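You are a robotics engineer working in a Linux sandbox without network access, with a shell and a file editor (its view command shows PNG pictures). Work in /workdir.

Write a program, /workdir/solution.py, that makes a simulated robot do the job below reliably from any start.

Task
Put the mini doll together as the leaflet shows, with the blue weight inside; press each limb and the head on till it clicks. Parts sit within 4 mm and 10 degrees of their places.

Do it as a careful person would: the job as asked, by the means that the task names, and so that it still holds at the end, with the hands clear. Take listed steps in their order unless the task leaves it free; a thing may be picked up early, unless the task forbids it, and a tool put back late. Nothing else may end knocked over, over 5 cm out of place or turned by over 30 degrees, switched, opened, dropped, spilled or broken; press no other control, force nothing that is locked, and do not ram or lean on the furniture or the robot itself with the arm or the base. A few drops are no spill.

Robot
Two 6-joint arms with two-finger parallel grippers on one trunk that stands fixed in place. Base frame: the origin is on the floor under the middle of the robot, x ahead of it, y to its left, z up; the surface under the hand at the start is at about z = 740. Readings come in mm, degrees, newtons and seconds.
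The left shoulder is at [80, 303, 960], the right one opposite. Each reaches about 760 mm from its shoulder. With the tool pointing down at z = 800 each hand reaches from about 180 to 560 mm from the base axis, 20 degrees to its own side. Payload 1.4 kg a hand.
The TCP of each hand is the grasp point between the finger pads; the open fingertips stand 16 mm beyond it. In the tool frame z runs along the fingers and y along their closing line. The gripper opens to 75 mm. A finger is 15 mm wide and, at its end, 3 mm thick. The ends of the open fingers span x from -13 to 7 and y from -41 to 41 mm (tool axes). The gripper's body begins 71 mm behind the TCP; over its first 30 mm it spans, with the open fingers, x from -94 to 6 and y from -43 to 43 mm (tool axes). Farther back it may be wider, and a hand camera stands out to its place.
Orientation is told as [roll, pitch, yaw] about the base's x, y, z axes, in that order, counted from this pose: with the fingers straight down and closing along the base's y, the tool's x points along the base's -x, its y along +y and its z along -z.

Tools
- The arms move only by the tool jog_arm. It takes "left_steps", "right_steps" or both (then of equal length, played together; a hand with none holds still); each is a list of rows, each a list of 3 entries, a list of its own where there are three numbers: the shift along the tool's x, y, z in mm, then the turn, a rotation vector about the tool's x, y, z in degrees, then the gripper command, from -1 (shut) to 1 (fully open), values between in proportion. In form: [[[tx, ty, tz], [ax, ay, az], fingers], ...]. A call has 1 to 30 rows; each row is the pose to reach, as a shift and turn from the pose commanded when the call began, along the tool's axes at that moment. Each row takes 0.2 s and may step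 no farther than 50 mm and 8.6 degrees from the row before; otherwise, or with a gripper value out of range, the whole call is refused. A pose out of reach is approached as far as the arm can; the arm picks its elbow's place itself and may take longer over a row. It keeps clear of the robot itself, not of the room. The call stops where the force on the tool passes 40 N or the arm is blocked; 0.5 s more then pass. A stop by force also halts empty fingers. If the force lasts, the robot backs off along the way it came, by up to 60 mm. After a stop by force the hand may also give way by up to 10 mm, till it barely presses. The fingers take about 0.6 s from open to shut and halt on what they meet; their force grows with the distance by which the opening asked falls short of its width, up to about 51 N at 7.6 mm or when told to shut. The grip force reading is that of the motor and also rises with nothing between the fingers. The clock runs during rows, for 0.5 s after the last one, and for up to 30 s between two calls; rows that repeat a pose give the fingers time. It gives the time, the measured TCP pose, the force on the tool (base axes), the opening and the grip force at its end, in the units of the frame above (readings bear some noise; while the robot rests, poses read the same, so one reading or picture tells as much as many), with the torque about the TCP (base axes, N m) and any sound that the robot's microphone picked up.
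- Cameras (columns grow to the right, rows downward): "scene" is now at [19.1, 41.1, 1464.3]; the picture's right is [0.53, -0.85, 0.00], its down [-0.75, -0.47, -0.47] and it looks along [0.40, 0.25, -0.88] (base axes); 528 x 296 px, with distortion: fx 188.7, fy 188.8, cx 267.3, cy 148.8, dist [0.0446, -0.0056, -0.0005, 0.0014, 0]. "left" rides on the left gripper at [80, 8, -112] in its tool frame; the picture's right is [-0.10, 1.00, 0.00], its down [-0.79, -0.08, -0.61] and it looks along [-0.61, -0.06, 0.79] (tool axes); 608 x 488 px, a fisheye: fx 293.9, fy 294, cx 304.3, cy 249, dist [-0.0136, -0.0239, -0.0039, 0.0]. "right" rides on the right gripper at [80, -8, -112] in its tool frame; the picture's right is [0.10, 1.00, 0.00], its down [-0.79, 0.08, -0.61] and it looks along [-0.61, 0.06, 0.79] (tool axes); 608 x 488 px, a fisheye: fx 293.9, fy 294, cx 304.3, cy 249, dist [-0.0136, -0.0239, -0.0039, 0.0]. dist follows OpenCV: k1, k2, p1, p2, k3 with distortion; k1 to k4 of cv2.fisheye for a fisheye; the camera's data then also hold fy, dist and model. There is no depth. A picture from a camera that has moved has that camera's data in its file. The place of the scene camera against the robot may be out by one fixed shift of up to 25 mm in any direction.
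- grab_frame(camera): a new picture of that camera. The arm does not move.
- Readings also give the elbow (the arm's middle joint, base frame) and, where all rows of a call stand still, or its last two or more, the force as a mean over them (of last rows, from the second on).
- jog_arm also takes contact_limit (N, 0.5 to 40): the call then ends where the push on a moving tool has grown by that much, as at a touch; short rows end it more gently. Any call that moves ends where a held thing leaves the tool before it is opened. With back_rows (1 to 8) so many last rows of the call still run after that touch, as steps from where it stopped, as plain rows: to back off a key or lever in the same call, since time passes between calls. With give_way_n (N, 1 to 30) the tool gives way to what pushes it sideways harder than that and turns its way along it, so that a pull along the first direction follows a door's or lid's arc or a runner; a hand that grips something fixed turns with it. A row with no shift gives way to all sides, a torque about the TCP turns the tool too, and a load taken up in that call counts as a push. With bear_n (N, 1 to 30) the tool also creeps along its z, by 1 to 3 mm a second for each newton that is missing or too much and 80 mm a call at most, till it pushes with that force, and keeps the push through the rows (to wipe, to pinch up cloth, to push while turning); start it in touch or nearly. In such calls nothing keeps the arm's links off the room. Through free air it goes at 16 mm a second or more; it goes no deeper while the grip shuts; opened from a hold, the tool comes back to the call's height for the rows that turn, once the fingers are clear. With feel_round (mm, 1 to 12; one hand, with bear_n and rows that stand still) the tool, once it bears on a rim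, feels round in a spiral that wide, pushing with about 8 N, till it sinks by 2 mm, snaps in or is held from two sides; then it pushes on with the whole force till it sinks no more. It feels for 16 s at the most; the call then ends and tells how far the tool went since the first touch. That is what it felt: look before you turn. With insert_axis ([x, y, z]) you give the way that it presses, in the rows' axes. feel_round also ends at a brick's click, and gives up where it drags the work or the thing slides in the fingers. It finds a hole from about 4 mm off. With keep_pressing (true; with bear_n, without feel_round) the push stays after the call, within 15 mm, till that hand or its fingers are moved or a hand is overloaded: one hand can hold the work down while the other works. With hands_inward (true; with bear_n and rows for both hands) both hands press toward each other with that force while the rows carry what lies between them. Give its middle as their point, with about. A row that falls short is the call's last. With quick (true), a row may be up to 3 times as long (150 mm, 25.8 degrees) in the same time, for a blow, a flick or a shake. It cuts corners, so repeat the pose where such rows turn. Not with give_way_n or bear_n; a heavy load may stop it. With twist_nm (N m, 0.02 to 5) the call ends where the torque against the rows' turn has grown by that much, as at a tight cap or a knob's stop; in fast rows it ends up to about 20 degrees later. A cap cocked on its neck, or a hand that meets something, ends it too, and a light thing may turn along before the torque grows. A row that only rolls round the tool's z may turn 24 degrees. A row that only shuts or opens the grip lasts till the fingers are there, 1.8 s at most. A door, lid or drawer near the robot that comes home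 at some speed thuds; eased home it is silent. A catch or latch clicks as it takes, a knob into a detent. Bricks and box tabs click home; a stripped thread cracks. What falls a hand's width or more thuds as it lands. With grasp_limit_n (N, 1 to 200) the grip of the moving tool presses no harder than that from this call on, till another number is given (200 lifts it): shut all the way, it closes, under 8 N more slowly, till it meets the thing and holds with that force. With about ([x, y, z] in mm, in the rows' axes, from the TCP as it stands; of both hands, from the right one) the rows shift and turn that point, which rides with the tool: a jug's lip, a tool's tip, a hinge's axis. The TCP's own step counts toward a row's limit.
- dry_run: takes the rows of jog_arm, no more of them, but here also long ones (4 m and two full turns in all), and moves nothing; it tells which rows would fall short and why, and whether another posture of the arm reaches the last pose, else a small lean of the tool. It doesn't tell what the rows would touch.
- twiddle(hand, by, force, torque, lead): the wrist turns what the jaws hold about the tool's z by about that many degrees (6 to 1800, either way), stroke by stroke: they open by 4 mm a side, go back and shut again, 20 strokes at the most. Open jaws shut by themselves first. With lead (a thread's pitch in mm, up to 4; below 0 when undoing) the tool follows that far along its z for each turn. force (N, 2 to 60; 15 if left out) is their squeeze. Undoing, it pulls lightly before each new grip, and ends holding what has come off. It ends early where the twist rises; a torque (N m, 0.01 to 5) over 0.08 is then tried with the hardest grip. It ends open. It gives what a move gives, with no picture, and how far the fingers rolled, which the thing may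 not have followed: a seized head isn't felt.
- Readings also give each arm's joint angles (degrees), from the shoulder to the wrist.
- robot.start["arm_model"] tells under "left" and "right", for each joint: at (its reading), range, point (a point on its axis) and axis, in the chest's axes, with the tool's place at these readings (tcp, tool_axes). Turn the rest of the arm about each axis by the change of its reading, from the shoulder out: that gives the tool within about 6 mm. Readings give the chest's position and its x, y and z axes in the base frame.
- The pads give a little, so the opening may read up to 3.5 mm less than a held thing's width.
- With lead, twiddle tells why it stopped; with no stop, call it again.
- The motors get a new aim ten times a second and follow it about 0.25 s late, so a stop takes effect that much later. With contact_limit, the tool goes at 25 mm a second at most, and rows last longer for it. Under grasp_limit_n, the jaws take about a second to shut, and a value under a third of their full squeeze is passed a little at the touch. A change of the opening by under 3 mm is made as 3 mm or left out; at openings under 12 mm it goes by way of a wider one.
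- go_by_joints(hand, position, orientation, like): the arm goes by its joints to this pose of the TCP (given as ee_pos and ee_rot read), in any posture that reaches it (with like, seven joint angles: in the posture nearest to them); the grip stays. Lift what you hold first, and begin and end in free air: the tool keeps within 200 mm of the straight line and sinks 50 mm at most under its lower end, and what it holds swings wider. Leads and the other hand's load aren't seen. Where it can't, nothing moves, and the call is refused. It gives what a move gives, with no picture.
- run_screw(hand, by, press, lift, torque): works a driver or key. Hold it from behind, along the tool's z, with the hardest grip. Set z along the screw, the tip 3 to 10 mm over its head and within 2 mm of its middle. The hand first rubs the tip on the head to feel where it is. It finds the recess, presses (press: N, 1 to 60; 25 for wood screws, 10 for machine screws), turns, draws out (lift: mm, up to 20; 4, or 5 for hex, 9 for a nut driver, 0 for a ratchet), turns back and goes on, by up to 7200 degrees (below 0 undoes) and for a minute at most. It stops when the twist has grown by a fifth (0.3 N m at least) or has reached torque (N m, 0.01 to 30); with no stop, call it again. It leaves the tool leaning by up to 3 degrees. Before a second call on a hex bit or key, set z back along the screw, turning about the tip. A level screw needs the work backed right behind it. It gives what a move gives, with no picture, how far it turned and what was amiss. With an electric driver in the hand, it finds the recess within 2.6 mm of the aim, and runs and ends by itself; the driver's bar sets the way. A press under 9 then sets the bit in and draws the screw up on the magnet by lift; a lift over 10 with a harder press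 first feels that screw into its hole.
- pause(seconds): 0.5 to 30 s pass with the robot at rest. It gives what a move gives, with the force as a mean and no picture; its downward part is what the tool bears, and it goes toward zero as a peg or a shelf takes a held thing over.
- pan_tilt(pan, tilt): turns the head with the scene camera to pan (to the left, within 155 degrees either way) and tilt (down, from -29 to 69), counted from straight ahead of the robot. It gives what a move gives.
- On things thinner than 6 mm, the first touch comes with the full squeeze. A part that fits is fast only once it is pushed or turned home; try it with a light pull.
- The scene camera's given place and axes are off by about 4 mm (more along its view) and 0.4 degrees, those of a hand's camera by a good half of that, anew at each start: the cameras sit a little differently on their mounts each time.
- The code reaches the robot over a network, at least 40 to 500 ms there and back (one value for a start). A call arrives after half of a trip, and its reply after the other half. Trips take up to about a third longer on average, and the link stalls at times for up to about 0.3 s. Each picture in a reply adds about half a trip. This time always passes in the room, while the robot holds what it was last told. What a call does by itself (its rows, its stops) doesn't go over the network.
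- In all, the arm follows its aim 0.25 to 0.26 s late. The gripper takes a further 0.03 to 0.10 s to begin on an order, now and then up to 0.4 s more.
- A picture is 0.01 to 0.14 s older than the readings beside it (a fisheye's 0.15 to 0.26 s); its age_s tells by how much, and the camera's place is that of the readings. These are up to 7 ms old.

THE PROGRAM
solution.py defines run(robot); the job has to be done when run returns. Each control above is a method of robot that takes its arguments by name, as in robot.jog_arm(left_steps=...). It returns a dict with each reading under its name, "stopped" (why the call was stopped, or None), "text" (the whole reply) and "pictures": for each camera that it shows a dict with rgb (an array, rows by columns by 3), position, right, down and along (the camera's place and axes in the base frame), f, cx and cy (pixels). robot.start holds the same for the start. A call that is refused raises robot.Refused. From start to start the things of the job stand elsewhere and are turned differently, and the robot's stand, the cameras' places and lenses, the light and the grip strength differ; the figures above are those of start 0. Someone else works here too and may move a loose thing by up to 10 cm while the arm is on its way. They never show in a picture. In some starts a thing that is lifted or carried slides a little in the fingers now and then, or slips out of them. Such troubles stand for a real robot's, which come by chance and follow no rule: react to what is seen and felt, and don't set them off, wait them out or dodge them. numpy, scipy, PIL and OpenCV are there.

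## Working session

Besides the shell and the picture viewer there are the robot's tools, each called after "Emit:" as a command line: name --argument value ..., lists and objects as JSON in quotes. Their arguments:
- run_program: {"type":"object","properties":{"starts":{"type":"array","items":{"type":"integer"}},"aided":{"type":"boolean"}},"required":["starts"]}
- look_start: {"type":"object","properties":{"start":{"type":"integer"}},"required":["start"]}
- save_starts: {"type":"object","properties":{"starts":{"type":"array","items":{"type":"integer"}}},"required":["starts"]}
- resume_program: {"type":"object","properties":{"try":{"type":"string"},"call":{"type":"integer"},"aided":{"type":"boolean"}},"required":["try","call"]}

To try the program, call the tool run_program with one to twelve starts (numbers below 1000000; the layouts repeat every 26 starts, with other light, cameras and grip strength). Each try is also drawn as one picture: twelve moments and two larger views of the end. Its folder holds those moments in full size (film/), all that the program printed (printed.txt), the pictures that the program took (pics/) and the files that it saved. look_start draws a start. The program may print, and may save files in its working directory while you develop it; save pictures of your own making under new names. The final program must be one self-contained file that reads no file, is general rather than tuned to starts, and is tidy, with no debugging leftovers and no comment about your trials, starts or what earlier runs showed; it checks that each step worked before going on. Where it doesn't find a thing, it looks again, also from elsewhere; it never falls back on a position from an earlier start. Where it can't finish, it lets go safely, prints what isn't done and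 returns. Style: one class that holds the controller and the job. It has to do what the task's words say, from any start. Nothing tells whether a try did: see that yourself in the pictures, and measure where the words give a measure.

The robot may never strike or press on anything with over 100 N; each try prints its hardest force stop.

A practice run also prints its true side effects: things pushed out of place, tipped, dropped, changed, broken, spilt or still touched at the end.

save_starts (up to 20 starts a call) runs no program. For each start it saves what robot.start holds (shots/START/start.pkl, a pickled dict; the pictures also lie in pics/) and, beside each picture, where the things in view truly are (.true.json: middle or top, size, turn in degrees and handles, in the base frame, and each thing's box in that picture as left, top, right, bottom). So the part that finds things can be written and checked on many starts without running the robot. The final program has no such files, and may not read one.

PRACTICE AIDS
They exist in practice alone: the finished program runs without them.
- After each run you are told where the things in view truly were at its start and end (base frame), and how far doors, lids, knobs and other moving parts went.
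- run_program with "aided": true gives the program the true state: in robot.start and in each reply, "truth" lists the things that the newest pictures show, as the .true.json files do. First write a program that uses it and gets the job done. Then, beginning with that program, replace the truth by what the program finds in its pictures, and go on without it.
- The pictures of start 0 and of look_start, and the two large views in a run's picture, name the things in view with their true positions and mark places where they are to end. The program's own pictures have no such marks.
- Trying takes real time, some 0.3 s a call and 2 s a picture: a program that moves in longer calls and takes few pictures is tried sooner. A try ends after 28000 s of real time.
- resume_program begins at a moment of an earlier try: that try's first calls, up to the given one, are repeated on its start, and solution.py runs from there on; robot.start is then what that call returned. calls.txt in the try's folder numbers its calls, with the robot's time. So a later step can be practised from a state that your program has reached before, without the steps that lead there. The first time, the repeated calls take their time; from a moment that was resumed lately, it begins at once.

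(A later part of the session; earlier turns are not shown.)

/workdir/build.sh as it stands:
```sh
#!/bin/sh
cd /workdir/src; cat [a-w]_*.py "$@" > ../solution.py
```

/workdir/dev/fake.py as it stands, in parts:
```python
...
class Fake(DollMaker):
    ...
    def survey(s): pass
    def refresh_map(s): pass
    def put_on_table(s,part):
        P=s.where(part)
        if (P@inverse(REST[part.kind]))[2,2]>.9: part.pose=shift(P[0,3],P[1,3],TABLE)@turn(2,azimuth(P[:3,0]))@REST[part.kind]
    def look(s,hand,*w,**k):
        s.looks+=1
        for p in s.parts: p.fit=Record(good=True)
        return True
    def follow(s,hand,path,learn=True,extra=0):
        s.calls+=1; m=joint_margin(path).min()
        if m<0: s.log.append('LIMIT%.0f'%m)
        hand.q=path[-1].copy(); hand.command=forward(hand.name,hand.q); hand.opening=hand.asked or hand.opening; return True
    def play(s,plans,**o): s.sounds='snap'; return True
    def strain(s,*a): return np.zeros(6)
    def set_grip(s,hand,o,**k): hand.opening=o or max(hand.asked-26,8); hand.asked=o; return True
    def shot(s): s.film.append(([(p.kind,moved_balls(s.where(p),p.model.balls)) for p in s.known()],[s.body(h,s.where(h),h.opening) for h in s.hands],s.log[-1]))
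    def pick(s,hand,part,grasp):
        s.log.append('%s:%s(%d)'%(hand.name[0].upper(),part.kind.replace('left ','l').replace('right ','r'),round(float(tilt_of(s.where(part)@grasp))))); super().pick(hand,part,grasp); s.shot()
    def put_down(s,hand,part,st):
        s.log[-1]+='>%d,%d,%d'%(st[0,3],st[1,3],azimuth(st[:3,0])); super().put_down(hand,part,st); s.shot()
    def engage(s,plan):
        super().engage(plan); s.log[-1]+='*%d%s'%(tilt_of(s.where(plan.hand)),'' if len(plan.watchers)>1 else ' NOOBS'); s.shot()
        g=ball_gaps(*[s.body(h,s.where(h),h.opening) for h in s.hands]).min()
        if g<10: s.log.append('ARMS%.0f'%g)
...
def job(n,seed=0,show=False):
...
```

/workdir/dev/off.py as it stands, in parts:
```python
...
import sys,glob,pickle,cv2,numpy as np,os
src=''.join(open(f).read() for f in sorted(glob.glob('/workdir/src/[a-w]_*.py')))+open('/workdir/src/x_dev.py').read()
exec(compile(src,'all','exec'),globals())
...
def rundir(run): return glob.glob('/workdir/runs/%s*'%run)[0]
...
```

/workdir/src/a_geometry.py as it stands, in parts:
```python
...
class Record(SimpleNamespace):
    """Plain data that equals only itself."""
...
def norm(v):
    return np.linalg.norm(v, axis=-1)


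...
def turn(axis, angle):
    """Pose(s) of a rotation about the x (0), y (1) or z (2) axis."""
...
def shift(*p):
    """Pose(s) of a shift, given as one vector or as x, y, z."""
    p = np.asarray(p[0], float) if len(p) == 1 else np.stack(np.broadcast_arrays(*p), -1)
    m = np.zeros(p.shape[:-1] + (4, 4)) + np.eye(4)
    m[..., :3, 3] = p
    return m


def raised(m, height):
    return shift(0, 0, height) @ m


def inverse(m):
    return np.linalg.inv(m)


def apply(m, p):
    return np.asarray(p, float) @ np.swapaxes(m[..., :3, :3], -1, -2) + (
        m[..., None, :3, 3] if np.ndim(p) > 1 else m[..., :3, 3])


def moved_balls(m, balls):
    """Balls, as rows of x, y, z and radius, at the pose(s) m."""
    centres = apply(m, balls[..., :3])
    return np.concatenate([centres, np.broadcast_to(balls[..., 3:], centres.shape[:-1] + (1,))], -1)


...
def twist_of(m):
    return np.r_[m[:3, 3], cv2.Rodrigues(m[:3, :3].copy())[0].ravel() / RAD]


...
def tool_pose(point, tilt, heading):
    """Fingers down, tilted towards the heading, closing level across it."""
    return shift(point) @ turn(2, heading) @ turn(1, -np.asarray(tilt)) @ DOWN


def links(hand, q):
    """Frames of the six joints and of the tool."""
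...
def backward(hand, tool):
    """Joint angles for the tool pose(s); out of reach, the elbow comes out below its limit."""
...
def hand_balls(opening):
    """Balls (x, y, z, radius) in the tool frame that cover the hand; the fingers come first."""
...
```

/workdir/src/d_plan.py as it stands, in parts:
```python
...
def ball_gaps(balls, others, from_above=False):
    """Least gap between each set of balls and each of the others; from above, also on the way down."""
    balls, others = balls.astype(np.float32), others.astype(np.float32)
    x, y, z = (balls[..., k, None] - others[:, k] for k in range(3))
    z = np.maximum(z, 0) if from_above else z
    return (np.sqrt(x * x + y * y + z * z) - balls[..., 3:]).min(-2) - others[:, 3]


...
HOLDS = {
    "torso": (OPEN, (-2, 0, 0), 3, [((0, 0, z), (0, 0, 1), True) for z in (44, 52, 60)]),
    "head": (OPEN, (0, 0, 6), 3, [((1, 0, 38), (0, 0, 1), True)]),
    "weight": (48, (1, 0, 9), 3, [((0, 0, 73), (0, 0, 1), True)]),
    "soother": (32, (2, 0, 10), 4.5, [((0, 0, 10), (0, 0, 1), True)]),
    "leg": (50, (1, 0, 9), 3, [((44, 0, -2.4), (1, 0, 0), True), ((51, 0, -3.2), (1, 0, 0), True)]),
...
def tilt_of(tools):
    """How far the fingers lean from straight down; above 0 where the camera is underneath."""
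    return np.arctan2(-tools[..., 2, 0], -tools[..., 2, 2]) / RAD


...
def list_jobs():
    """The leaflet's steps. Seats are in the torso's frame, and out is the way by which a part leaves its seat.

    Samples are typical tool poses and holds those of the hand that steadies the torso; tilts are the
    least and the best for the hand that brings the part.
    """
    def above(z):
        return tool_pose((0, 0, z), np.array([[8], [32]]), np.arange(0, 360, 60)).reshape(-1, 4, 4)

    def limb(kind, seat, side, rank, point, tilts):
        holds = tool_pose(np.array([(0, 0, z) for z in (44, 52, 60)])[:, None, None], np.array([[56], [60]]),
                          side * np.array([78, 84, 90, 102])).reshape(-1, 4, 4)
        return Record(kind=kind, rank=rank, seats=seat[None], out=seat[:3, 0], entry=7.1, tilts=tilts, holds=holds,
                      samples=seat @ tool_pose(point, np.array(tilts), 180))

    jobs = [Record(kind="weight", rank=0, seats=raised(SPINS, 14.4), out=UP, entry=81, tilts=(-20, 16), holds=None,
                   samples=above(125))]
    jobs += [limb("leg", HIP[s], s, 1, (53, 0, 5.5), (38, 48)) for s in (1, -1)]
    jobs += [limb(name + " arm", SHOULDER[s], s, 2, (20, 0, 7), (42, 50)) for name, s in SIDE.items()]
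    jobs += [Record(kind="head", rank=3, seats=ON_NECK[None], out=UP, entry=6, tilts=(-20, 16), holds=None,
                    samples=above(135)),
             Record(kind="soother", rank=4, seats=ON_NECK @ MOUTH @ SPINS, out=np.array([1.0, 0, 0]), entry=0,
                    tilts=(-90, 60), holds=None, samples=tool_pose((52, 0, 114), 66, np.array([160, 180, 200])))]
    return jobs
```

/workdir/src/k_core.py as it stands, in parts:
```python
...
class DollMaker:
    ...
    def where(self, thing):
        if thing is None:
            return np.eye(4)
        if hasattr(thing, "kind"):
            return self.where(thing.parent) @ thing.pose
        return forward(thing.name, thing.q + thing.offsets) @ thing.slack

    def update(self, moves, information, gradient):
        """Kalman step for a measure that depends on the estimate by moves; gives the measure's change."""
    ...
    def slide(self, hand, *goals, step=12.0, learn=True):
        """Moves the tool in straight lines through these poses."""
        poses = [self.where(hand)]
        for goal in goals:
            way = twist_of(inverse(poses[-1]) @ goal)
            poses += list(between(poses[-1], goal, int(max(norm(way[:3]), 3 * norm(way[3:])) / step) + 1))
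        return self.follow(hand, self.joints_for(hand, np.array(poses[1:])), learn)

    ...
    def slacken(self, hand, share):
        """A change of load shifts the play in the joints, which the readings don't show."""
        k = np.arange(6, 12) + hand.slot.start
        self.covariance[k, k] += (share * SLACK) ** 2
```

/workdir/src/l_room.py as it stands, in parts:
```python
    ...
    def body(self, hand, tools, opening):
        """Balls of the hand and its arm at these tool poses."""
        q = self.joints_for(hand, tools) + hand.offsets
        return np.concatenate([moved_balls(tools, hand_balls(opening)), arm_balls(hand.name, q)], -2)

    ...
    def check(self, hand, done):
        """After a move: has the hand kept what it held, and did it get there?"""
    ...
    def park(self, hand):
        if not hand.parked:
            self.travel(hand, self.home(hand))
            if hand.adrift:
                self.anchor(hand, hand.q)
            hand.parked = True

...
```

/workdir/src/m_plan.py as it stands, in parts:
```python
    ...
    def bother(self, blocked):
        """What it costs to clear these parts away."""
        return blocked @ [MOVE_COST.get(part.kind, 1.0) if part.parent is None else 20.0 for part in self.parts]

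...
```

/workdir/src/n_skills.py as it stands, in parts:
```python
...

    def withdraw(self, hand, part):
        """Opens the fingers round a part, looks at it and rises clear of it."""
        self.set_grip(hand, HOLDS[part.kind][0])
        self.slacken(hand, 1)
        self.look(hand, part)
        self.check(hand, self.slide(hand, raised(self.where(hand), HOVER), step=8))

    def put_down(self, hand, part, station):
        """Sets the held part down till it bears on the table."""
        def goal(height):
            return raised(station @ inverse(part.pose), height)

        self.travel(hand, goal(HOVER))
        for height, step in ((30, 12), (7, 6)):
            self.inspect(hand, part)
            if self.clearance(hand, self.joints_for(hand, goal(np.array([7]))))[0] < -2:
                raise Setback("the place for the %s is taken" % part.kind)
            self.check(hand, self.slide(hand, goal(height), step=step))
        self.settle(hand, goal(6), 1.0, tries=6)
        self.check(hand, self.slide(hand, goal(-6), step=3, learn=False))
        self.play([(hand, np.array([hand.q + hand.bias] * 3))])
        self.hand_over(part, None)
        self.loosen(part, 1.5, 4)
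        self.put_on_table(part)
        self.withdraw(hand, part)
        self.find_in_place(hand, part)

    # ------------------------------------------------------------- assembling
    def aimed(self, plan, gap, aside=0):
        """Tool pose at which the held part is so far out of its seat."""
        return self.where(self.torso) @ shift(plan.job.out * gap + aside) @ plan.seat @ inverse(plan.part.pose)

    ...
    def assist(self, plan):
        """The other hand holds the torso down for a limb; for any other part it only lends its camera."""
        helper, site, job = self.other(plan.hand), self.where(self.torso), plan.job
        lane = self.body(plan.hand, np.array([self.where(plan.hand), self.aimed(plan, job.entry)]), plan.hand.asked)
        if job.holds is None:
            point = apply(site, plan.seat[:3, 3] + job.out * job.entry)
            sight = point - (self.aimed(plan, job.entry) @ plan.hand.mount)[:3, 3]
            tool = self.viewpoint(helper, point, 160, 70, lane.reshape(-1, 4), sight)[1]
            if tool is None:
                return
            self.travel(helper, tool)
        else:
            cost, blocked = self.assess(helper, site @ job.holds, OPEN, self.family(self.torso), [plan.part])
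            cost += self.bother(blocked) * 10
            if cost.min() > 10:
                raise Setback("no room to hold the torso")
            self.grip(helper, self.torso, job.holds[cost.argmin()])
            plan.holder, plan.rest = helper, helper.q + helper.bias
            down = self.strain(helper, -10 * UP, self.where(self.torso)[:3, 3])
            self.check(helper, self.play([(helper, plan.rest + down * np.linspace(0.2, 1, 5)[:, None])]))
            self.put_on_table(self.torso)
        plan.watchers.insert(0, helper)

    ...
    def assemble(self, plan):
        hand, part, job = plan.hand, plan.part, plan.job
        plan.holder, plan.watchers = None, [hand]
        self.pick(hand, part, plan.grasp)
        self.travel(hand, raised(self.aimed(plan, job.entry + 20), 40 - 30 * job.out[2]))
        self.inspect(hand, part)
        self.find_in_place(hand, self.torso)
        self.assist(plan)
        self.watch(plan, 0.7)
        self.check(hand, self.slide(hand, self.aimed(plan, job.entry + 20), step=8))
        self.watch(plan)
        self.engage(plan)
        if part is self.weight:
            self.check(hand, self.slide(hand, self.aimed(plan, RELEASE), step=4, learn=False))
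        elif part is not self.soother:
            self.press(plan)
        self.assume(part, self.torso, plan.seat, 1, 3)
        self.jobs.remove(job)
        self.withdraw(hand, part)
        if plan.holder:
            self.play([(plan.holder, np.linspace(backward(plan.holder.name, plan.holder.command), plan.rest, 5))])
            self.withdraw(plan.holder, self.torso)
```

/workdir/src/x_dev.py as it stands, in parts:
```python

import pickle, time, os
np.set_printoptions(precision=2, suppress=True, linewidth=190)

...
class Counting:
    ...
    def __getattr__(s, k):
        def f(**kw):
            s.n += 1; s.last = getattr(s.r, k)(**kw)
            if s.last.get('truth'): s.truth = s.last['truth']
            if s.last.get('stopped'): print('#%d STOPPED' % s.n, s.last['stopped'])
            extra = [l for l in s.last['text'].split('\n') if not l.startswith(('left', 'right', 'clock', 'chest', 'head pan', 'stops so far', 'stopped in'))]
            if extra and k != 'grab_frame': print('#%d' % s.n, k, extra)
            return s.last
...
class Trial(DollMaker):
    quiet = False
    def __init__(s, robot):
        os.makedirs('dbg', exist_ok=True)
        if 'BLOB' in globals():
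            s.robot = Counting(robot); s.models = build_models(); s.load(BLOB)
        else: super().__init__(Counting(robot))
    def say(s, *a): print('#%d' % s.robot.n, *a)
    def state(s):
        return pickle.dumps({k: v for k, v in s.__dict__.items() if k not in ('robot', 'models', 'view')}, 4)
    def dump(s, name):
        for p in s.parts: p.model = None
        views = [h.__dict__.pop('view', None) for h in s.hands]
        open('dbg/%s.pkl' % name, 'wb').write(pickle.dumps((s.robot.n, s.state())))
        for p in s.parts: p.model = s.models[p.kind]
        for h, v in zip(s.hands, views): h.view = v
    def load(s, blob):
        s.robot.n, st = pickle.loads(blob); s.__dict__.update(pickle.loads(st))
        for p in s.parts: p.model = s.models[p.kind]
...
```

```bash
cd /workdir; grep -v " look " runs/020*/printed.txt | cut -c1-210 | head -48; ls runs/021*/ runs/021*/*/ | head -20; cat old/e13.py old/e14.py | cut -c1-240 | head -50
```

```text
opposite right right hand would fall short: row 20, 21, 22, 23, 24, 25, 26, 27, 28, 29, 30 (row 20: the arm would meet the other arm; short by 10.0 mm and 0.0 degrees; no clear posture reaches the last pose fro
[86, 76, 66, 56, 46, 36, 26, 16, 6, -3, -13, -16, -14, -21, -31, -32, -42, -43, -35, -33, -39, -49, -59, -62, -52, -47, -57, -64, -54, -44]
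opposite left left hand would fall short: row 20, 21, 22, 23, 24, 25, 26, 27, 28, 29, 30 (row 20: the arm would meet the other arm; short by 5.0 mm and 0.0 degrees; no clear posture reaches the last pose from h
[86, 76, 66, 56, 46, 36, 26, 16, 6, -3, -13, -16, -14, -21, -31, -32, -42, -43, -35, -33, -39, -49, -59, -62, -52, -47, -57, -64, -54, -44]
6 True R 58.3999999999996 [-2.6 -0.2 -0.1] L 2.8999999999999724 [-2.4  0.6  0.5] (np.float64(40.86683830635833), np.int64(18), np.int64(40))
7 True R 67.39999999999945 [-2.4 -1.3 -0.2] L 2.7999999999999785 [-2.7  0.7  0.5] (np.float64(31.63275327584296), np.int64(18), np.int64(40))
8 True R 78.09999999999941 [-3.1 -1.  -0.6] L 2.7999999999999785 [-1.5  1.9  0.4] (np.float64(21.04741371114089), np.int64(18), np.int64(40))
9 True R 88.29999999999943 [-2.9 -1.7 -0.1] L 2.7999999999999643 [-2.4  1.2 -0.1] (np.float64(10.873550947830228), np.int64(18), np.int64(40))
10 True R 96.39999999999935 [-3.4 -3.3 -1.6] L 2.999999999999966 [-2.2  1.2 -0.2] (np.float64(2.6577070782506667), np.int64(18), np.int64(40))
11 True R 100.19999999999924 [-4.3 -4.1 -1. ] L 5.199999999999968 [-2.1  3.4  1. ] (np.float64(-0.07014394935682589), np.int64(18), np.int64(40))
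12 True R 104.89999999999935 [-3.8 -7.1 -1. ] L 9.699999999999939 [-1.5  6.3  0.4] (np.float64(-1.289477755450914), np.int64(18), np.int64(40))
13 True R 109.69999999999932 [-3.  -9.8 -0.7] L 15.499999999999954 [-0.1  8.2  0.8] (np.float64(-2.0174852079851746), np.int64(18), np.int64(40))
14 True R 113.39999999999928 [ -4.1 -11.7  -0.1] L 20.699999999999935 [ 0.  10.3 -0.1] (np.float64(-3.056016695327944), np.int64(18), np.int64(40))
15 True R 116.69999999999922 [ -2.7 -13.8  -1. ] L 26.099999999999834 [ 0.7 12.2  0.8] (np.float64(-4.227866663861029), np.int64(18), np.int64(40))
16 True R 121.09999999999923 [ -3.6 -16.9  -0.3] L 31.599999999999756 [-0.6 13.9  0.4] (np.float64(-4.726690373896616), np.int64(18), np.int64(40))
17 True R 124.69999999999919 [ -3.7 -18.7   0.3] L 36.79999999999971 [-0.1 16.2  0.4] (np.float64(-5.541204300847925), np.int64(18), np.int64(40))
18 True R 127.19999999999916 [ -3.2 -21.5  -0.7] L 42.29999999999973 [ 1.1 18.9  1.3] (np.float64(-5.958606738244814), np.int64(18), np.int64(40))
19 True R 130.79999999999913 [ -3.1 -22.5   0.4] L 48.399999999999686 [-1.3 19.9  1.7] (np.float64(-6.856359391360156), np.int64(18), np.int64(40))
20 True R 130.7999999999992 [ -4.4 -24.5   0.2] L 48.49999999999965 [-0.1 20.1  0.4] (np.float64(-6.760812796487519), np.int64(18), np.int64(40))
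21 True R 130.89999999999912 [ -4.4 -22.3  -0.2] L 48.59999999999965 [ 0.5 20.3  0.3] (np.float64(-6.789252642486151), np.int64(18), np.int64(40))
22 True R 130.8999999999992 [ -3.6 -22.9   0.1] L 48.699999999999676 [ 0.2 19.7  1. ] (np.float64(-6.854525230875531), np.int64(18), np.int64(40))
23 True R 130.8999999999992 [ -4.4 -23.5   0.1] L 48.79999999999964 [-0.1 18.9 -0.4] (np.float64(-6.87019465925739), np.int64(18), np.int64(40))
24 True R 130.89999999999915 [ -3.6 -23.2  -0.6] L 48.89999999999971 [ 0.1 19.3  0.5] (np.float64(-6.774517996013424), np.int64(18), np.int64(40))
25 True R 130.89999999999915 [ -3.5 -22.3  -0.6] L 48.899999999999736 [ 0.4 19.4 -0.4] (np.float64(-6.699952713906246), np.int64(18), np.int64(40))
level right every row is in reach
[108, 98, 88, 78, 68, 58, 48, 38, 28, 18, 8, -1, -5, -5, -9, -9, -9, -9, -13, -12, -17, -13, -15, -20, -23, -21, -22, -20, -26, -31]
level left every row is in reach
[108, 98, 88, 78, 68, 58, 48, 38, 28, 18, 8, -1, -5, -5, -9, -9, -9, -9, -13, -12, -17, -13, -15, -20, -23, -21, -22, -20, -26, -31]
6 True R 59.19999999999962 [ 0.3 -0.7 -0.2] L -1.099999999999987 [ 1.4 -0.9 -1.4] (np.float64(58.850359103325374), np.int64(0), np.int64(22))
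7 True R 69.39999999999951 [ 0.5 -0.8  0.9] L -1.1000000000000154 [ 2.4 -0.2 -1.5] (np.float64(49.218759172221766), np.int64(0), np.int64(22))
8 True R 79.39999999999951 [-1.8 -1.7  0.8] L -1.1000000000000154 [ 1.7 -0.6 -0.9] (np.float64(39.37303765466515), np.int64(0), np.int64(22))
9 True R 87.79999999999937 [-1.6 -1.8  1.6] L -1.0000000000000502 [ 1.5  0.5 -0.6] (np.float64(31.040821907134465), np.int64(0), np.int64(22))
10 True R 98.49999999999937 [-3.3 -0.8  1. ] L -1.0000000000000502 [ 2.4 -0.8 -0.7] (np.float64(20.61856982551886), np.int64(0), np.int64(22))
11 True R 108.09999999999927 [-1.9 -1.6  0.8] L -0.9999999999999933 [ 1.9 -0.9 -0.9] (np.float64(11.529717996063116), np.int64(0), np.int64(22))
12 True R 114.99999999999918 [-2.5 -3.2  0.3] L -0.30000000000000937 [ 2.7  0.4 -1. ] (np.float64(5.42923219655556), np.int64(0), np.int64(22))
13 True R 120.59999999999918 [-2.  -5.1  0.5] L 3.8999999999999515 [ 2.2  2.4 -0.7] (np.float64(3.5242370152818174), np.int64(0), np.int64(22))
14 True R 125.29999999999914 [-2.1 -7.2  0.4] L 8.5 [ 3.1  4.4 -0.8] (np.float64(2.9355057428833216), np.int64(0), np.int64(22))
15 True R 130.09999999999914 [ -1.8 -10.1   0.8] L 12.799999999999898 [ 2.8  6.8 -1.7] (np.float64(2.1858291647436174), np.int64(0), np.int64(22))
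16 True R 134.69999999999902 [ -2.2 -13.2   0.9] L 17.499999999999883 [ 3.   9.2 -0.5] (np.float64(1.8577616396212195), np.int64(0), np.int64(22))
17 True R 140.399999999999 [ -4.  -14.9   0.4] L 22.29999999999989 [ 2.2 11.6 -0.9] (np.float64(1.1230390270294133), np.int64(0), np.int64(22))
18 True R 145.39999999999904 [ -3.1 -18.2   1.1] L 26.999999999999847 [ 2.3 14.2 -1. ] (np.float64(0.8697444046192486), np.int64(0), np.int64(22))
19 True R 150.99999999999895 [ -2.8 -20.8   1.4] L 32.199999999999804 [ 2.3 16.4 -0.9] (np.float64(0.08574522051892952), np.int64(0), np.int64(24))
20 True R 155.8999999999989 [ -2.1 -22.8   1.8] L 36.69999999999975 [ 2.7 18.3 -1.9] (np.float64(-1.0027614858294913), np.int64(0), np.int64(24))
21 True R 160.19999999999894 [ -3.1 -24.9   1.4] L 40.899999999999764 [ 3.3 20.3 -2.4] (np.float64(-1.2359802593403013), np.int64(0), np.int64(24))
22 True R 164.69999999999888 [ -3.5 -25.6   1.9] L 45.29999999999963 [ 4.  22.5 -2.2] (np.float64(-2.4195277563719695), np.int64(0), np.int64(24))
23 True R 169.5999999999989 [ -3.3 -29.1   2.5] L 50.89999999999969 [ 2.5 24.9 -2.1] (np.float64(-2.8945905121234907), np.int64(0), np.int64(24))
24 True R 174.89999999999878 [ -4.6 -30.7   2.7] L 56.599999999999646 [ 2.7 27.3 -2.1] (np.float64(-3.786160691859005), np.int64(0), np.int64(24))
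25 True R 179.89999999999876 [ -3.6 -32.    3.2] L 61.99999999999959 [ 3.  28.1 -2.1] (np.float64(-4.9822489092635776), np.int64(0), np.int64(24))
runs/021_start13/:
calls.txt
dbg
film
film.png
guard.pkl
pics
printed.txt
solution.py

runs/021_start13/dbg/:

runs/021_start13/film/:
00_0s.png
01_5s.png
02_5s.png
03_10s.png
04_10s.png
05_15s.png
06_15s.png


def run(robot):
    s = Trial(robot); L, R = s.hands
    def jm(h, q):
        n = int(np.abs(q - h.q).max() / 8) + 1; s.follow(h, np.linspace(h.q, q, n + 1)[1:])
    def at(h, x, y, z, t, a): g = SIDE[h.name]; return backward(h.name, tool_pose((x, y * g, z), t, a * g))
    for h in s.hands:
        s.anchor(h, h.q)
        jm(h, backward(h.name, shift(0, 0, 1030 - s.where(h)[2, 3]) @ s.where(h))) if s.where(h)[2, 3] < 950 else 0
    for h in (R, L): jm(h, at(h, 330, 330, 1030, -10, 10))
    for h in s.hands:
        for p in ((200, 520, 1030, -5, 55), (330, 330, 1030, -10, 10), (330, 100, 1030, -10, -15), (410, 100, 1030, 20, -15), (420, 300, 1030, 20, 0)):
            jm(h, at(h, *p)); s.snapshot(h)
        jm(h, at(h, 300, 360, 1030, 0, 10))
    pickle.dump(robot.grab_frame(camera='scene')['pictures']['scene'], open('dbg/scene.pk', 'wb'))


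def run(robot):
    s = Trial(robot); L, R = s.hands
    def jm(h, q):
        n = int(np.abs(q - h.q).max() / 8) + 1; s.follow(h, np.linspace(h.q, q, n + 1)[1:])
    def at(h, x, y, z, t, a): g = SIDE[h.name]; return backward(h.name, tool_pose((x, y * g, z), t, a * g))
    j = robot.jog_arm
    def spy(**kw):
        print({k: np.array([r[0] + r[1] for r in v]) for k, v in kw.items()}); return j(**kw)
    s.robot.jog_arm = spy
    for h in s.hands:
        s.anchor(h, h.q); print(s.robot.last['text'])
    for h in (R, L):
        jm(h, at(h, 330, 330, 1030, -10, 10)); print(s.sounds)
    print(robot.pause(seconds=2)['text'])
```

```bash
cd /workdir/dev; cat ../tmp/f.py | head -40; grep -l guard ../tmp/*.py *.py; cat > t17.py <<'E'
from off import *
import re
D=pickle.load(open(rundir('021')+'/guard.pkl','rb'))
from collections import Counter
print(Counter(re.sub(r'[\d.,]+','',t) [:200] .replace('  ','') for A,P,t in D).most_common(8))
print([t for A,P,t in D[:3]])
E
python3 t17.py
```

```text
exec(open('dev/vis.py').read())
L=pickle.load(open('runs/005_start0/log.pkl','rb'));L8=pickle.load(open('runs/008_start0/log.pkl','rb'));L7=pickle.load(open('runs/007_start16/log.pkl','rb'))
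o=[]
for l in (L[7],L[31],L8[0]):
    p=l['pic'];M=T(rpy(l['read'][l['cam']+'_ee_rot']),l['read'][l['cam']+'_ee_pos']);w=l['read'][l['cam']+'_grip_width']/2
    im=(255*(p['rgb']/255.)**.55).astype(np.uint8);c=np.array([304,345]);im=crop(im,c,150,600)
    for s in(1,-1):
        for x,z in((7,16),(-13,16),(7,-20),(7,-71),(-94,-71)):
            u=(proj(p,M[:3,:3]@[x,s*w,z]+M[:3,3])-c+150)*2;cv2.circle(im,tuple(u.astype(int).tolist()),3,(255,0,0),1)
    o.append(im)
for l in [l for l in L7 if l['tag']=='gripper'][:6:2]+[l for l in L7 if l['tag']=='gripper'][1:7:2]:
    p=l['pic'];M=T(rpy(l['read']['left_ee_rot']),l['read']['left_ee_pos'])
    im=(255*(p['rgb']/255.)**.55).astype(np.uint8);o.append(crop(im,proj(p,M[:3,:3]@[-10,0,-70]+M[:3,3]),200,600))
sheet(o,3)
[('every row is in reach', 60), ('left hand would fall short: row (row : the arm would meet the other arm; short bymm anddegrees; another posture of the arm reaches the last pose)\nright hand would fall short: row (row : the ar', 18), ('left hand would fall short: row(row : the arm would meet the other arm; short bymm anddegrees; another posture of the arm reaches the last pose)\nright hand would fall short: row (row : the a', 12), ('left hand would fall short: row(row : the arm would meet the other arm; short bymm anddegrees; another posture of the arm reaches the last pose)', 8), ('right hand would fall short: row (row : the arm would meet the other arm; short bymm anddegrees; another posture of the arm reaches the last pose)', 6), ('right hand would fall short: row(row : the arm would meet the other arm; short bymm anddegrees; another posture of the arm reaches the last pose)', 6), ('left hand would fall short: row(row : the arm would meet the other arm; short bymm anddegrees; another posture of the arm reaches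 the last pose)\nright hand would fall short: row (row : the arm', 3), ('left hand would fall short: row(row : the arm would meet the other arm; short bymm anddegrees; another posture of the arm reaches the last pose)\nright hand would fall short: row(row : the ar', 2)]
['left hand would fall short: row 7, 8, 9 (row 7: the arm would meet the other arm; short by 5.0 mm and 1.0 degrees; another posture of the arm reaches the last pose)\nright hand would fall short: row 8, 9 (row 8: the arm would meet the other arm; short by 10.0 mm and 2.0 degrees; another posture of the arm reaches the last pose)', 'left hand would fall short: row 8, 9 (row 8: the arm would meet the other arm; short by 10.0 mm and 2.0 degrees; another posture of the arm reaches the last pose)\nright hand would fall short: row 7, 8 (row 7: the arm would meet the other arm; short by 5.0 mm and 1.0 degrees; another posture of the arm reaches the last pose)', 'right hand would fall short: row 7, 8 (row 7: the arm would meet the other arm; short by 5.0 mm and 1.0 degrees; another posture of the arm reaches the last pose)']
```

```bash
cd /workdir/dev; cat > t17.py <<'E'
from off import *
import re
D=pickle.load(open(rundir('021')+'/guard.pkl','rb'))
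def segs(name,P):
    q=backward(name,P); F=links(name,q); J=[f[...,:3,3] for f in F]
    t=lambda *p: apply(P,np.array(p,float))
    S={'fore':(J[2],J[3]),'wr':(J[3],J[4]),'motor':(J[4],t(-44,0,-100)),'rail':(t(-44,-40,-80),t(-44,40,-80)),'fing':(t(-20,0,-70),t(0,0,10)),'cam':(t(80,0,-112),t(80,0,-112))}
    return {k:np.linspace(a,b,12,axis=-2) for k,(a,b) in S.items()}
rows=[];X=[];Y=[]
for A,P,t in D:
    m=[int(x) for x in re.findall(r'row (\d+): the arm would meet',t)]; first=min(m) if m else 31
    a,b=segs('left',A),segs('right',P)
    d={(i,j):norm(a[i][None,:,None]-b[j][:,None]).min((1,2)) for i in a for j in b}
    d={(i,j):np.minimum(d[i,j],d[j,i]) for i,j in d if i<=j}
    rows.append((first,d))
keys=list(rows[0][1])
free={k:min(d[k][:f-1].min() for f,d in rows if f>1) for k in keys}
for k in keys:
    at=np.array([d[k][f-1] for f,d in rows if 1<f<31]); print(k,'least free %.0f'%free[k],'explains',(at<free[k]+3).sum(),'of',len(at),np.percentile(at,[5,25,50,75]).round())
print(Counter if 0 else '',np.bincount([f for f,d in rows]))
pickle.dump([(A,P,f) for (A,P,t),(f,d) in zip(D,rows)],open('/workdir/tmp/guard.pkl','wb'))
E
python3 t17.py
```

```text
Traceback (most recent call last):
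  File "/workdir/dev/t17.py", line 19, in <module>
    at=np.array([d[k][f-1] for f,d in rows if 1<f<31]); print(k,'least free %.0f'%free[k],'explains',(at<free[k]+3).sum(),'of',len(at),np.percentile(at,[5,25,50,75]).round())
                 ~~~~^^^^^
IndexError: index 6 is out of bounds for axis 0 with size 1
```

```bash
cd /workdir/dev; python3 - <<'E'
s=open('t17.py').read()
s=s.replace("S={'fore'","J=[np.broadcast_to(j,J[-1].shape) for j in J]; S={'fore'")
s=s.replace("np.linspace(a,b,12,axis=-2)","np.stack([a+(b-a)*u for u in np.linspace(0,1,12)],-2)")
s=s.replace("a,b=segs('left',A),segs('right',P)","a,b=segs('left',np.tile(A,(30,1,1))),segs('right',P)").replace("a[i][None,:,None]","a[i][:,:,None]")
open('t17.py','w').write(s)
E
python3 t17.py
```

```text
Traceback (most recent call last):
  File "/workdir/dev/t17.py", line 13, in <module>
    d={(i,j):norm(a[i][:,:,None]-b[j][:,None]).min((1,2)) for i in a for j in b}
                  ~~~~~~~~~~~~~~^~~~~~~~~~~~~
ValueError: operands could not be broadcast together with shapes (900,12,1,3) (30,1,12,3) 
```

```bash
cd /workdir; tail -22 runs/021*/solution.py | cut -c1-240
```

```text
    s.anchor(R, backward('right', tool_pose((480, -120, 850), 45, 70)))
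    s.anchor(L, backward('left', tool_pose((480, 120, 850), 45, -70)))
    data = []
    for limb, seat, G, hz in (('leg', shift(29, 0, 14.8), tool_pose((53, 0, 5.5), 48, 180), 45), ('arm', shift(28, 0, 68), tool_pose((20, 0, 8), 48, 180), 60)):
        for phi in (90, 115, 135, 155, 180):
            for tilt in (35, 48, 58):
                out = []
                for share, down in ((1, .3), (.7, .7), (.4, 1), (0, 1.1)):
                    T = shift(480, 0, TABLE) @ turn(2, phi / 2 + 180)
                    B = T @ seat @ G; A = tool_pose((480, 0, TABLE + hz), tilt, -phi / 2)
                    qL, qR = backward('left', A), backward('right', B); ax = -T[:3, 0]; pt = (T @ seat)[:3, 3]
                    fs = np.r_[0, np.arange(29) * 1.25]
                    PR = forward('right', np.array([s.loaded(R, qR, ax * x, pt) for x in fs]))
                    PL = forward('left', np.array([s.loaded(L, qL, -ax * x * share - UP * x * down, A[:3, 3]) for x in fs]))
                    rows = {h.name + '_steps': [[t[:3].tolist(), t[3:].tolist(), 0] for t in map(twist_of, inverse(h.command) @ P)] for h, P in ((L, PL), (R, PR))}
                    try: text = robot.dry_run(**rows)['text']
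                    except robot.Refused as e: text = str(e)
                    m = re.findall(r'\(row (\d+): ([^;]*);', text)
                    out.append(' '.join('%.0f%s' % (fs[int(k) - 1], 'M' if 'other arm' in w else w[:25]) for k, w in m) or text[:12])
                    data.append((PL, PR, text))
                print(limb, phi, tilt, 'gap %.0f' % gap(balls(A, 50), balls(B, 24)), out)
    pickle.dump(data, open('guard.pkl', 'wb'))
```

```bash
cd /workdir; cat runs/021*/printed.txt | cut -c1-200; cd dev; sed -i "s/segs('left',np.tile(A,(30,1,1)))/segs('left',A)/" t17.py; python3 t17.py
```

```text
leg 90 35 gap 13 ['6M 8M', '8M 6M', '6M', '11M']
leg 90 48 gap 13 ['8M 10M', '10M 9M', '10M 10M', '14M']
leg 90 58 gap 14 ['10M 11M', '11M 10M', 'every row is', 'every row is']
leg 115 35 gap 12 ['every row is', 'every row is', 'every row is', '19M 18M']
leg 115 48 gap 20 ['14M 15M', '16M 18M', '19M 18M', 'every row is']
leg 115 58 gap 26 ['16M 18M', 'every row is', 'every row is', 'every row is']
leg 135 35 gap 14 ['every row is', '18M 14M', 'every row is', '22M 21M']
leg 135 48 gap 25 ['19M', '22M 21M', '21M 22M', 'every row is']
leg 135 58 gap 37 ['every row is', 'every row is', 'every row is', 'every row is']
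leg 155 35 gap 12 ['every row is', 'every row is', '30M 15M', '30M 21M']
leg 155 48 gap 32 ['every row is', '25M', '28M 26M', 'every row is']
leg 155 58 gap 49 ['every row is', '28M', 'every row is', 'every row is']
leg 180 35 gap 23 ['15M', 'every row is', '14M', '20M']
leg 180 48 gap 45 ['every row is', 'every row is', 'every row is', '28M']
leg 180 58 gap 62 ['every row is', 'every row is', '26M 28M', 'every row is']
arm 90 35 gap -15 ['2M 1M', 'every row is', 'every row is', '2M 1M']
arm 90 48 gap -11 ['1M 2M', '4M 2M', '5M 2M', '4M 5M']
arm 90 58 gap -13 ['6M 5M', 'every row is', 'every row is', '6M 5M']
arm 115 35 gap -16 ['every row is', 'every row is', '4M 5M', '10M 9M']
arm 115 48 gap -13 ['9M 8M', 'every row is', '12M 11M', 'every row is']
arm 115 58 gap -2 ['every row is', 'every row is', 'every row is', 'every row is']
arm 135 35 gap -10 ['8M 6M', '8M', '11M 8M', '11M 12M']
arm 135 48 gap -5 ['every row is', 'every row is', '16M 15M', '16M 18M']
arm 135 58 gap 5 ['every row is', '16M', 'every row is', 'every row is']
arm 155 35 gap -15 ['every row is', '8M', 'every row is', '9M']
arm 155 48 gap 0 ['14M 12M', 'every row is', 'every row is', '29M']
arm 155 58 gap 15 ['19M', 'every row is', '22M', 'every row is']
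arm 180 35 gap -4 ['10M', '8M', 'every row is', 'every row is']
arm 180 48 gap 12 ['every row is', '11M', 'every row is', '34M 29M']
arm 180 58 gap 28 ['16M 15M', 'every row is', 'every row is', 'every row is']
('fore', 'fore') least free 106 explains 0 of 60 [203. 220. 230. 247.]
('fore', 'wr') least free 89 explains 0 of 60 [177. 190. 205. 214.]
('fore', 'motor') least free 51 explains 0 of 60 [145. 156. 168. 177.]
('fore', 'rail') least free 36 explains 0 of 60 [116. 136. 142. 148.]
('wr', 'wr') least free 81 explains 0 of 60 [156. 172. 188. 204.]
('motor', 'wr') least free 20 explains 0 of 60 [111. 121. 135. 152.]
('motor', 'motor') least free 14 explains 0 of 60 [ 82.  95. 114. 150.]
('motor', 'rail') least free 2 explains 0 of 60 [ 48.  65.  81. 117.]
('rail', 'wr') least free 3 explains 0 of 60 [ 88.  94. 103. 119.]
('rail', 'rail') least free 2 explains 0 of 60 [ 25.  50.  79. 129.]
('fing', 'fore') least free 2 explains 0 of 60 [119. 148. 170. 186.]
('fing', 'wr') least free 3 explains 0 of 60 [ 80. 100. 112. 129.]
('fing', 'motor') least free 3 explains 0 of 60 [42. 56. 74. 87.]
('fing', 'rail') least free 2 explains 0 of 60 [20. 35. 44. 75.]
('fing', 'fing') least free 3 explains 1 of 60 [  9.  35.  69. 117.]
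('cam', 'fore') least free 107 explains 0 of 60 [240. 249. 264. 272.]
('cam', 'wr') least free 89 explains 0 of 60 [199. 211. 217. 223.]
('cam', 'motor') least free 71 explains 0 of 60 [150. 161. 170. 182.]
('cam', 'rail') least free 30 explains 0 of 60 [122. 130. 140. 160.]
('cam', 'fing') least free 31 explains 0 of 60 [ 93. 134. 152. 170.]
('cam', 'cam') least free 63 explains 0 of 60 [212. 226. 257. 289.]
 [ 0  0  0  3  2  2  2  4  6  3  4  4  1  4  4  4  2  2  1  4  1  0  1  2  2  2  0  0  0  0  0 60]
```

```bash
cd /workdir/dev; cat > t18.py <<'E'
from off import *
import re
from scipy.optimize import least_squares
D=pickle.load(open(rundir('021')+'/guard.pkl','rb'))
for i,(A,P,t) in enumerate(D):
    if i<60 and i%4==0 or 100<=i: print(i,re.sub(r'the arm would meet the other arm; | hand would fall short|of the arm reaches the last pose|degrees','',t).replace('\n',' | ')[:250])
E
python3 t18.py
```

```text
0 left: row 7, 8, 9 (row 7: short by 5.0 mm and 1.0 ; another posture ) | right: row 8, 9 (row 8: short by 10.0 mm and 2.0 ; another posture )
4 left: row 8, 9, 10 (row 8: short by 9.0 mm and 2.0 ; another posture ) | right: row 10 (row 10: short by 7.0 mm and 1.0 ; another posture )
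8 left: row 10, 11, 12 (row 10: short by 8.0 mm and 2.0 ; another posture ) | right: row 11, 12 (row 11: short by 11.0 mm and 2.0 ; another posture )
12 every row is in reach
16 left: row 13, 14, 15 (row 13: short by 7.0 mm and 1.0 ; another posture ) | right: row 14, 15 (row 14: short by 9.0 mm and 2.0 ; another posture )
20 left: row 15, 16, 17 (row 15: short by 7.0 mm and 1.0 ; another posture ) | right: row 16, 17 (row 16: short by 9.0 mm and 2.0 ; another posture )
24 every row is in reach
28 left: row 17 (row 17: short by 5.0 mm and 1.0 ; another posture )
32 every row is in reach
36 every row is in reach
40 every row is in reach
44 every row is in reach
48 left: row 14 (row 14: short by 3.0 mm and 1.0 ; another posture )
52 every row is in reach
56 every row is in reach
100 left: row 13, 14 (row 13: short by 7.0 mm and 1.0 ; another posture ) | right: row 12, 13 (row 12: short by 6.0 mm and 1.0 ; another posture )
101 every row is in reach
102 every row is in reach
103 right: row 25, 26, 27, 28 (row 25: short by 5.0 mm and 1.0 ; another posture )
104 right: row 17 (row 17: short by 5.0 mm and 1.0 ; another posture )
105 every row is in reach
106 right: row 20 (row 20: short by 5.0 mm and 1.0 ; another posture )
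107 every row is in reach
108 right: row 10 (row 10: short by 4.0 mm and 1.0 ; another posture )
109 right: row 8 (row 8: short by 5.0 mm and 1.0 ; another posture )
110 every row is in reach
111 every row is in reach
112 every row is in reach
113 left: row 11 (row 11: short by 3.0 mm and 0.0 ; another posture )
114 every row is in reach
115 left: row 29, 30 (row 29: short by 8.0 mm and 1.0 ; another posture ) | right: row 25, 26, 27, 28, 29 (row 25: short by 6.0 mm and 1.0 ; another posture )
116 left: row 15 (row 15: short by 6.0 mm and 1.0 ; another posture ) | right: row 14, 15 (row 14: short by 6.0 mm and 1.0 ; another posture )
117 every row is in reach
118 every row is in reach
119 every row is in reach
```

```bash
cd /workdir/dev; cat > t18.py <<'E'
from off import *
D=pickle.load(open('/workdir/tmp/guard.pkl','rb'))
G=dict(f=slice(0,44),b=slice(44,60),m=slice(60,64),c=slice(64,69))
def gaps(A,B,op=37):
    a,b=moved_balls(A,hand_balls(op)),moved_balls(B,hand_balls(op)); d=norm(a[:,None,:3]-b[None,:,:3])-a[:,None,3]-b[None,:,3]
    return ' '.join('%s%s %4.0f'%(i,j,min(d[G[i],G[j]].min(),d[G[j],G[i]].min())) for i in G for j in G if i<=j and 'c' not in (i+j))
for i,(A,P,f) in enumerate(D):
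    if f<31 and i%2==0: print(i,f,gaps(A[f-1],P[f-1]))
A=tool_pose((450,30,900),45,-90)
print(gaps(A,tool_pose((450,-120+195,900),45,90),75))
print(gaps(tool_pose((490,20,900),30,-55),shift(490,20,865)@turn(2,35)@shift(-5,0,0)@tool_pose((0,0,0),48,0),75))
print(gaps(tool_pose((450,30,950),85,-90),tool_pose((450,180,950),85,90),75))
E
python3 t18.py
```

```text
0 7 ff  -19 fm  -13 bf  -23 bb  -12 bm   -1 mm   14
2 7 ff  -13 fm    6 bf  -11 bb   12 bm   15 mm   35
4 8 ff  -21 fm  -14 bf  -15 bb  -15 bm   -4 mm   18
6 10 ff  -10 fm   -1 bf   -7 bb   14 bm   30 mm   48
8 10 ff  -15 fm   -9 bf  -15 bb  -16 bm    2 mm   24
16 13 ff  -11 fm  -21 bf  -21 bb  -16 bm  -14 mm    7
18 16 ff   57 fm   33 bf   44 bb   62 bm   54 mm   86
20 15 ff  -14 fm    1 bf  -10 bb    7 bm    6 mm   30
28 17 ff  -14 fm  -23 bf  -21 bb  -21 bm  -24 mm   -1
30 19 ff   63 fm   37 bf   47 bb   77 bm   63 mm   94
38 14 ff   -2 fm  -15 bf  -13 bb   23 bm   19 mm   28
42 23 ff   68 fm   28 bf   47 bb   83 bm   64 mm   95
48 14 ff  -21 fm  -27 bf  -17 bb  -26 bm  -35 mm  -26
50 13 ff   -2 fm   -2 bf  -14 bb   21 bm    9 mm   21
58 23 ff   35 fm  -16 bf    9 bb   74 bm   65 mm   83
60 3 ff  -10 fm  -11 bf  -16 bb   -2 bm   -2 mm   17
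64 3 ff  -13 fm   -5 bf  -16 bb   -4 bm    7 mm   20
66 4 ff  -13 fm   -3 bf  -17 bb    4 bm   10 mm   28
68 6 ff  -11 fm  -12 bf  -21 bb  -10 bm    3 mm   24
74 5 ff  -16 fm    1 bf  -23 bb    1 bm    7 mm   21
76 8 ff  -14 fm  -26 bf  -21 bb  -16 bm   -4 mm    9
78 11 ff   18 fm   -0 bf    2 bb   37 bm   33 mm   61
84 7 ff  -18 fm  -18 bf  -18 bb  -22 bm  -18 mm   -9
86 8 ff  -13 fm  -13 bf  -17 bb    4 bm   10 mm   17
90 14 ff   44 fm   10 bf   22 bb   56 bm   44 mm   74
100 12 ff   -1 fm  -27 bf  -21 bb  -18 bm  -18 mm   -6
104 17 ff    0 fm  -26 bf  -22 bb  -14 bm  -12 mm   10
106 20 ff   91 fm   46 bf   72 bb  100 bm   84 mm  117
108 10 ff  -19 fm  -16 bf  -20 bb  -21 bm  -32 mm  -28
116 14 ff  -10 fm   -9 bf  -21 bb  -11 bm   -5 mm    5
ff  -18 fm    7 bf  -11 bb  -21 bm  -35 mm  -28
ff   10 fm  -34 bf  -22 bb  -27 bm  -29 mm  -24
ff   -1 fm    3 bf   -8 bb  -32 bm  -19 mm  -14
```

```bash
cd /workdir; python3 - <<'E'
p='src/n_skills.py'; s=open(p).read()
s=s.replace('''    def withdraw(self, hand, part):
        """Opens the fingers round a part, looks at it and rises clear of it."""
        self.set_grip(hand, HOLDS[part.kind][0])
        self.slacken(hand, 1)
        self.look(hand, part)
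        self.check(hand, self.slide(hand, raised(self.where(hand), HOVER), step=8))
''','''    def withdraw(self, hand, part, back=0):
        """Opens the fingers round a part, looks at it, backs off by so much and rises clear of it."""
        self.set_grip(hand, HOLDS[part.kind][0])
        self.slacken(hand, 1)
        self.look(hand, part)
        clear = self.where(hand) @ shift(0, 0, -back)
        self.check(hand, self.slide(hand, clear, raised(clear, HOVER - back), step=8))
''')
s=s.replace('''            cost += self.bother(blocked) * 10
''','''            apart = ball_gaps(self.body(helper, site @ job.holds, 50), lane[1]).min(1)
            cost += self.bother(blocked) * 10 + 2 * np.clip(1 - apart / 30, 0, 2) ** 2
''')
s=s.replace("raised(self.aimed(plan, job.entry + 20), 40 - 30 * job.out[2]))","raised(self.aimed(plan, job.entry + 45 - 25 * job.out[2]), 40 - 30 * job.out[2]))")
s=s.replace('''        self.withdraw(hand, part)
        if plan.holder:
            self.play''','''        self.withdraw(hand, part, 0 if job.out[2] else 35)
        if plan.holder:
            self.park(hand)
            self.play''')
open(p,'w').write(s)
p='src/d_plan.py'; s=open(p).read()
s=s.replace("(53, 0, 5.5), (38, 48))","(53, 0, 5.5), (38, 56))")
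s=s.replace("samples=seat @ tool_pose(point, np.array(tilts), 180))","samples=seat @ tool_pose(point, np.array([44, 48]), 180))")
open(p,'w').write(s)
p='src/x_dev.py'; s=open(p).read()
s=s.replace("if extra and k != 'grab_frame'","extra += [l for l in s.last['text'].split('\\n') if 'reach' in l]\n            if extra and k != 'grab_frame'")
s=s.replace("not in ('robot', 'models', 'view')}","not in ('robot', 'models', 'view', 'shots')}")
s=s.replace("s.__dict__.update(pickle.loads(st))","s.__dict__.update(pickle.loads(st)); s.shots = None")
s+='''    def refresh_map(s):
        if s.shots: super().refresh_map()
    def pick(s, hand, part, grasp):
        s.say('PICK', hand.name, part.kind, 'at', twist_of(s.where(part)), 'tilt %.0f' % tilt_of(s.where(part) @ grasp)); super().pick(hand, part, grasp)
        s.say('picked', hand.opening, twist_of(grasp @ part.pose))
    def put_down(s, hand, part, station):
        s.say('PUT', twist_of(station)); super().put_down(hand, part, station); s.say('put', twist_of(inverse(station) @ s.where(part)))
    def watch(s, plan, touched=0.):
        a = twist_of(inverse(s.where(s.torso) @ plan.seat) @ s.where(plan.part)); super().watch(plan, touched)
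        s.say('read', a[:3], 'seen', twist_of(inverse(s.where(s.torso) @ plan.seat) @ s.where(plan.part)), 'F', plan.hand.force)
    def prepare(s):
        s.dump('P%04d' % s.robot.n); return super().prepare()
    def press(s, plan):
        s.plan = plan; s.dump('press%04d' % s.robot.n); super().press(plan)
    def assemble(s, plan):
        s.say('JOB', plan.job.kind); super().assemble(plan); s.say('done', plan.job.kind, twist_of(inverse(plan.seat) @ plan.part.pose))
    def survey(s):
        if s.shots is not None: super().survey()


def run(robot):
    Trial(robot).run()
'''
s=s.replace("    quiet = False","    quiet = True")
open(p,'w').write(s)
E
cd dev; export OMP_NUM_THREADS=1 OPENBLAS_NUM_THREADS=1; python3 fake.py 10 21 11 13| sort -n; cd ..; ./build.sh x_dev.py
```

```text
10   5s moves 2 left 0 | L:torso(24)>460,78,167 L:weight(16)*15 R:leg(48) CLOSE0[r 3/6 room0 torso90 arms233](np.int64(69), np.int64(78))*48 L:leg(48)*48 R:larm(48)*44 L:rarm(32)>635,316,118 L:rarm(48)*44 L:head(56)*56 R:soother(-24)*66
11   5s moves 3 left 0 | L:torso(32)>538,66,-177 L:weight(24)*24 R:leg(48)*48 L:leg(48)*48 L:rarm(48)*44 L:torso(24)>541,120,178 R:larm(48)>555,11,-117 R:larm(48)*44 R:head(48)*47 L:soother(-24)*66
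13   5s moves 5 left 0 | L:torso(32)>517,-20,169 L:weight(56)*55 R:leg(48)*48 L:leg(48)*47 R:larm(40)>653,-157,-111 R:larm(48)*44 L:rarm(32)>630,115,113 L:rarm(48)*44 R:head(32)>623,-315,-129 R:head(32)*32 R:soother(48)>555,-111,81 R:soother(-24)*66
21   3s moves 3 left 0 | L:weight(16)*16 R:leg(48)*47 L:leg(48)*48 R:larm(48)>646,-55,-110 R:larm(48)*44 L:rarm(48)>657,199,117 L:rarm(48)*44 R:head(40)*39 R:soother(48)>519,-101,-49 R:soother(-24)*65
```

Emit:
run_program --starts '[10]' --aided true

```text
start 10: the program crashed; ended at 12 s after 8 calls; force stops 0; side effects: none; picture: runs/029_start10/film.png
truly, at the start (base frame, mm): mini doll torso middle [464.0, 153.0, 788.0], turned -141.0 degrees; body weight middle [543.0, 154.0, 781.0], turned -44.0 degrees; mini doll leg middle [435.0, 289.0, 758.0], turned 23.0 degrees; mini doll leg middle [455.0, -4.0, 758.0], turned 14.0 degrees; mini doll arm middle [668.0, 327.0, 750.0], turned -144.0 degrees; mini doll arm middle [552.0, 3.0, 750.0], turned 165.0 degrees; mini doll head middle [646.0, 204.0, 774.0], turned 57.0 degrees; magnetic soother middle [607.0, -91.0, 748.0], turned 166.0 degrees; pink baby t-shirt middle [583.0, -450.0, 742.0], its own corners (two of the hem, then the upper outer ends) [[416.0, -603.0, 742.0], [388.0, -335.0, 745.0], [649.0, -233.0, 743.0], [693.0, -649.0, 743.0]], the middle of its top edge [743.0, -433.0, 742.0], 100% lying open
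truly, at the end (base frame, mm): mini doll torso middle [464.0, 153.0, 788.0], turned -141.0 degrees; body weight middle [543.0, 154.0, 781.0], turned -44.0 degrees; mini doll leg middle [435.0, 289.0, 758.0], turned 23.0 degrees; mini doll leg middle [455.0, -4.0, 758.0], turned 14.0 degrees; mini doll arm middle [668.0, 327.0, 750.0], turned -144.0 degrees; mini doll arm middle [552.0, 3.0, 750.0], turned 165.0 degrees; mini doll head middle [646.0, 204.0, 774.0], turned 57.0 degrees; magnetic soother middle [607.0, -91.0, 748.0], turned 166.0 degrees; pink baby t-shirt middle [583.0, -450.0, 742.0], its own corners (two of the hem, then the upper outer ends) [[416.0, -603.0, 742.0], [388.0, -335.0, 745.0], [649.0, -233.0, 743.0], [693.0, -649.0, 743.0]], the middle of its top edge [743.0, -433.0, 742.0], 100% lying open
Traceback (most recent call last):
  File "solution.py", line 1973, in run
    Trial(robot).run()
    ~~~~~~~~~~~~~~~~^^
  File "solution.py", line 1848, in run
    self.survey()
    ~~~~~~~~~~~^^
  File "solution.py", line 1969, in survey
    if s.shots is not None: super().survey()
                            ~~~~~~~~~~~~~~^^
  File "solution.py", line 1412, in survey
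    self.look(hand)
    ~~~~~~~~~^^^^^^
  File "solution.py", line 1934, in look
    r = super().look(hand, *wanted, **kw); s.draw(hand.view)
  File "solution.py", line 1144, in look
    view = hand.view = self.snapshot(hand)
                       ~~~~~~~~~~~~~^^^^^^
  File "solution.py", line 1921, in snapshot
    v = super().snapshot(hand); s.dump('%04d' % s.robot.n)
                                ~~~~~~^^^^^^^^^^^^^^^^^^^^
  File "solution.py", line 1914, in dump
    open('dbg/%s.pkl' % name, 'wb').write(pickle.dumps((s.robot.n, s.state())))
                                                                   ~~~~~~~^^
  File "solution.py", line 1910, in state
    return pickle.dumps({k: v for k, v in s.__dict__.items() if k not in ('robot', 'models', 'view', 'shots')}, 4)
           ~~~~~~~~~~~~^^^^^^^^^^^^^^^^^^^^^^^^^^^^^^^^^^^^^^^^^^^^^^^^^^^^^^^^^^^^^^^^^^^^^^^^^^^^^^^^^^^^^^^^^^^
_pickle.PicklingError: Can't pickle <class '<run_path>.Record'>: import of module '<run_path>' failed
```

```bash
cd /workdir; python3 - <<'E'
p='src/x_dev.py'; s=open(p).read()
s=s.replace("import pickle, time, os\n","import pickle, time, os, sys, types\nsys.modules['rec'] = types.ModuleType('rec'); sys.modules['rec'].Record = Record; Record.__module__ = 'rec'\n")
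s=s.replace("""    def state(s):
        return pickle.dumps({k: v for k, v in s.__dict__.items() if k not in ('robot', 'models', 'view', 'shots')}, 4)""","""    def state(s, full):
        return pickle.dumps({k: v for k, v in s.__dict__.items() if k not in ('robot', 'models', 'view', 'shots') and (full or k != 'room')}, 4)""")
s=s.replace("s.state())))","s.state(not name.isdigit()))))")
open(p,'w').write(s)
E
./build.sh x_dev.py; df -h /workdir | tail -1; du -sh runs
```

```text
/dev/vda        252G  2.6G   79G   4% /
1.1G	runs
```

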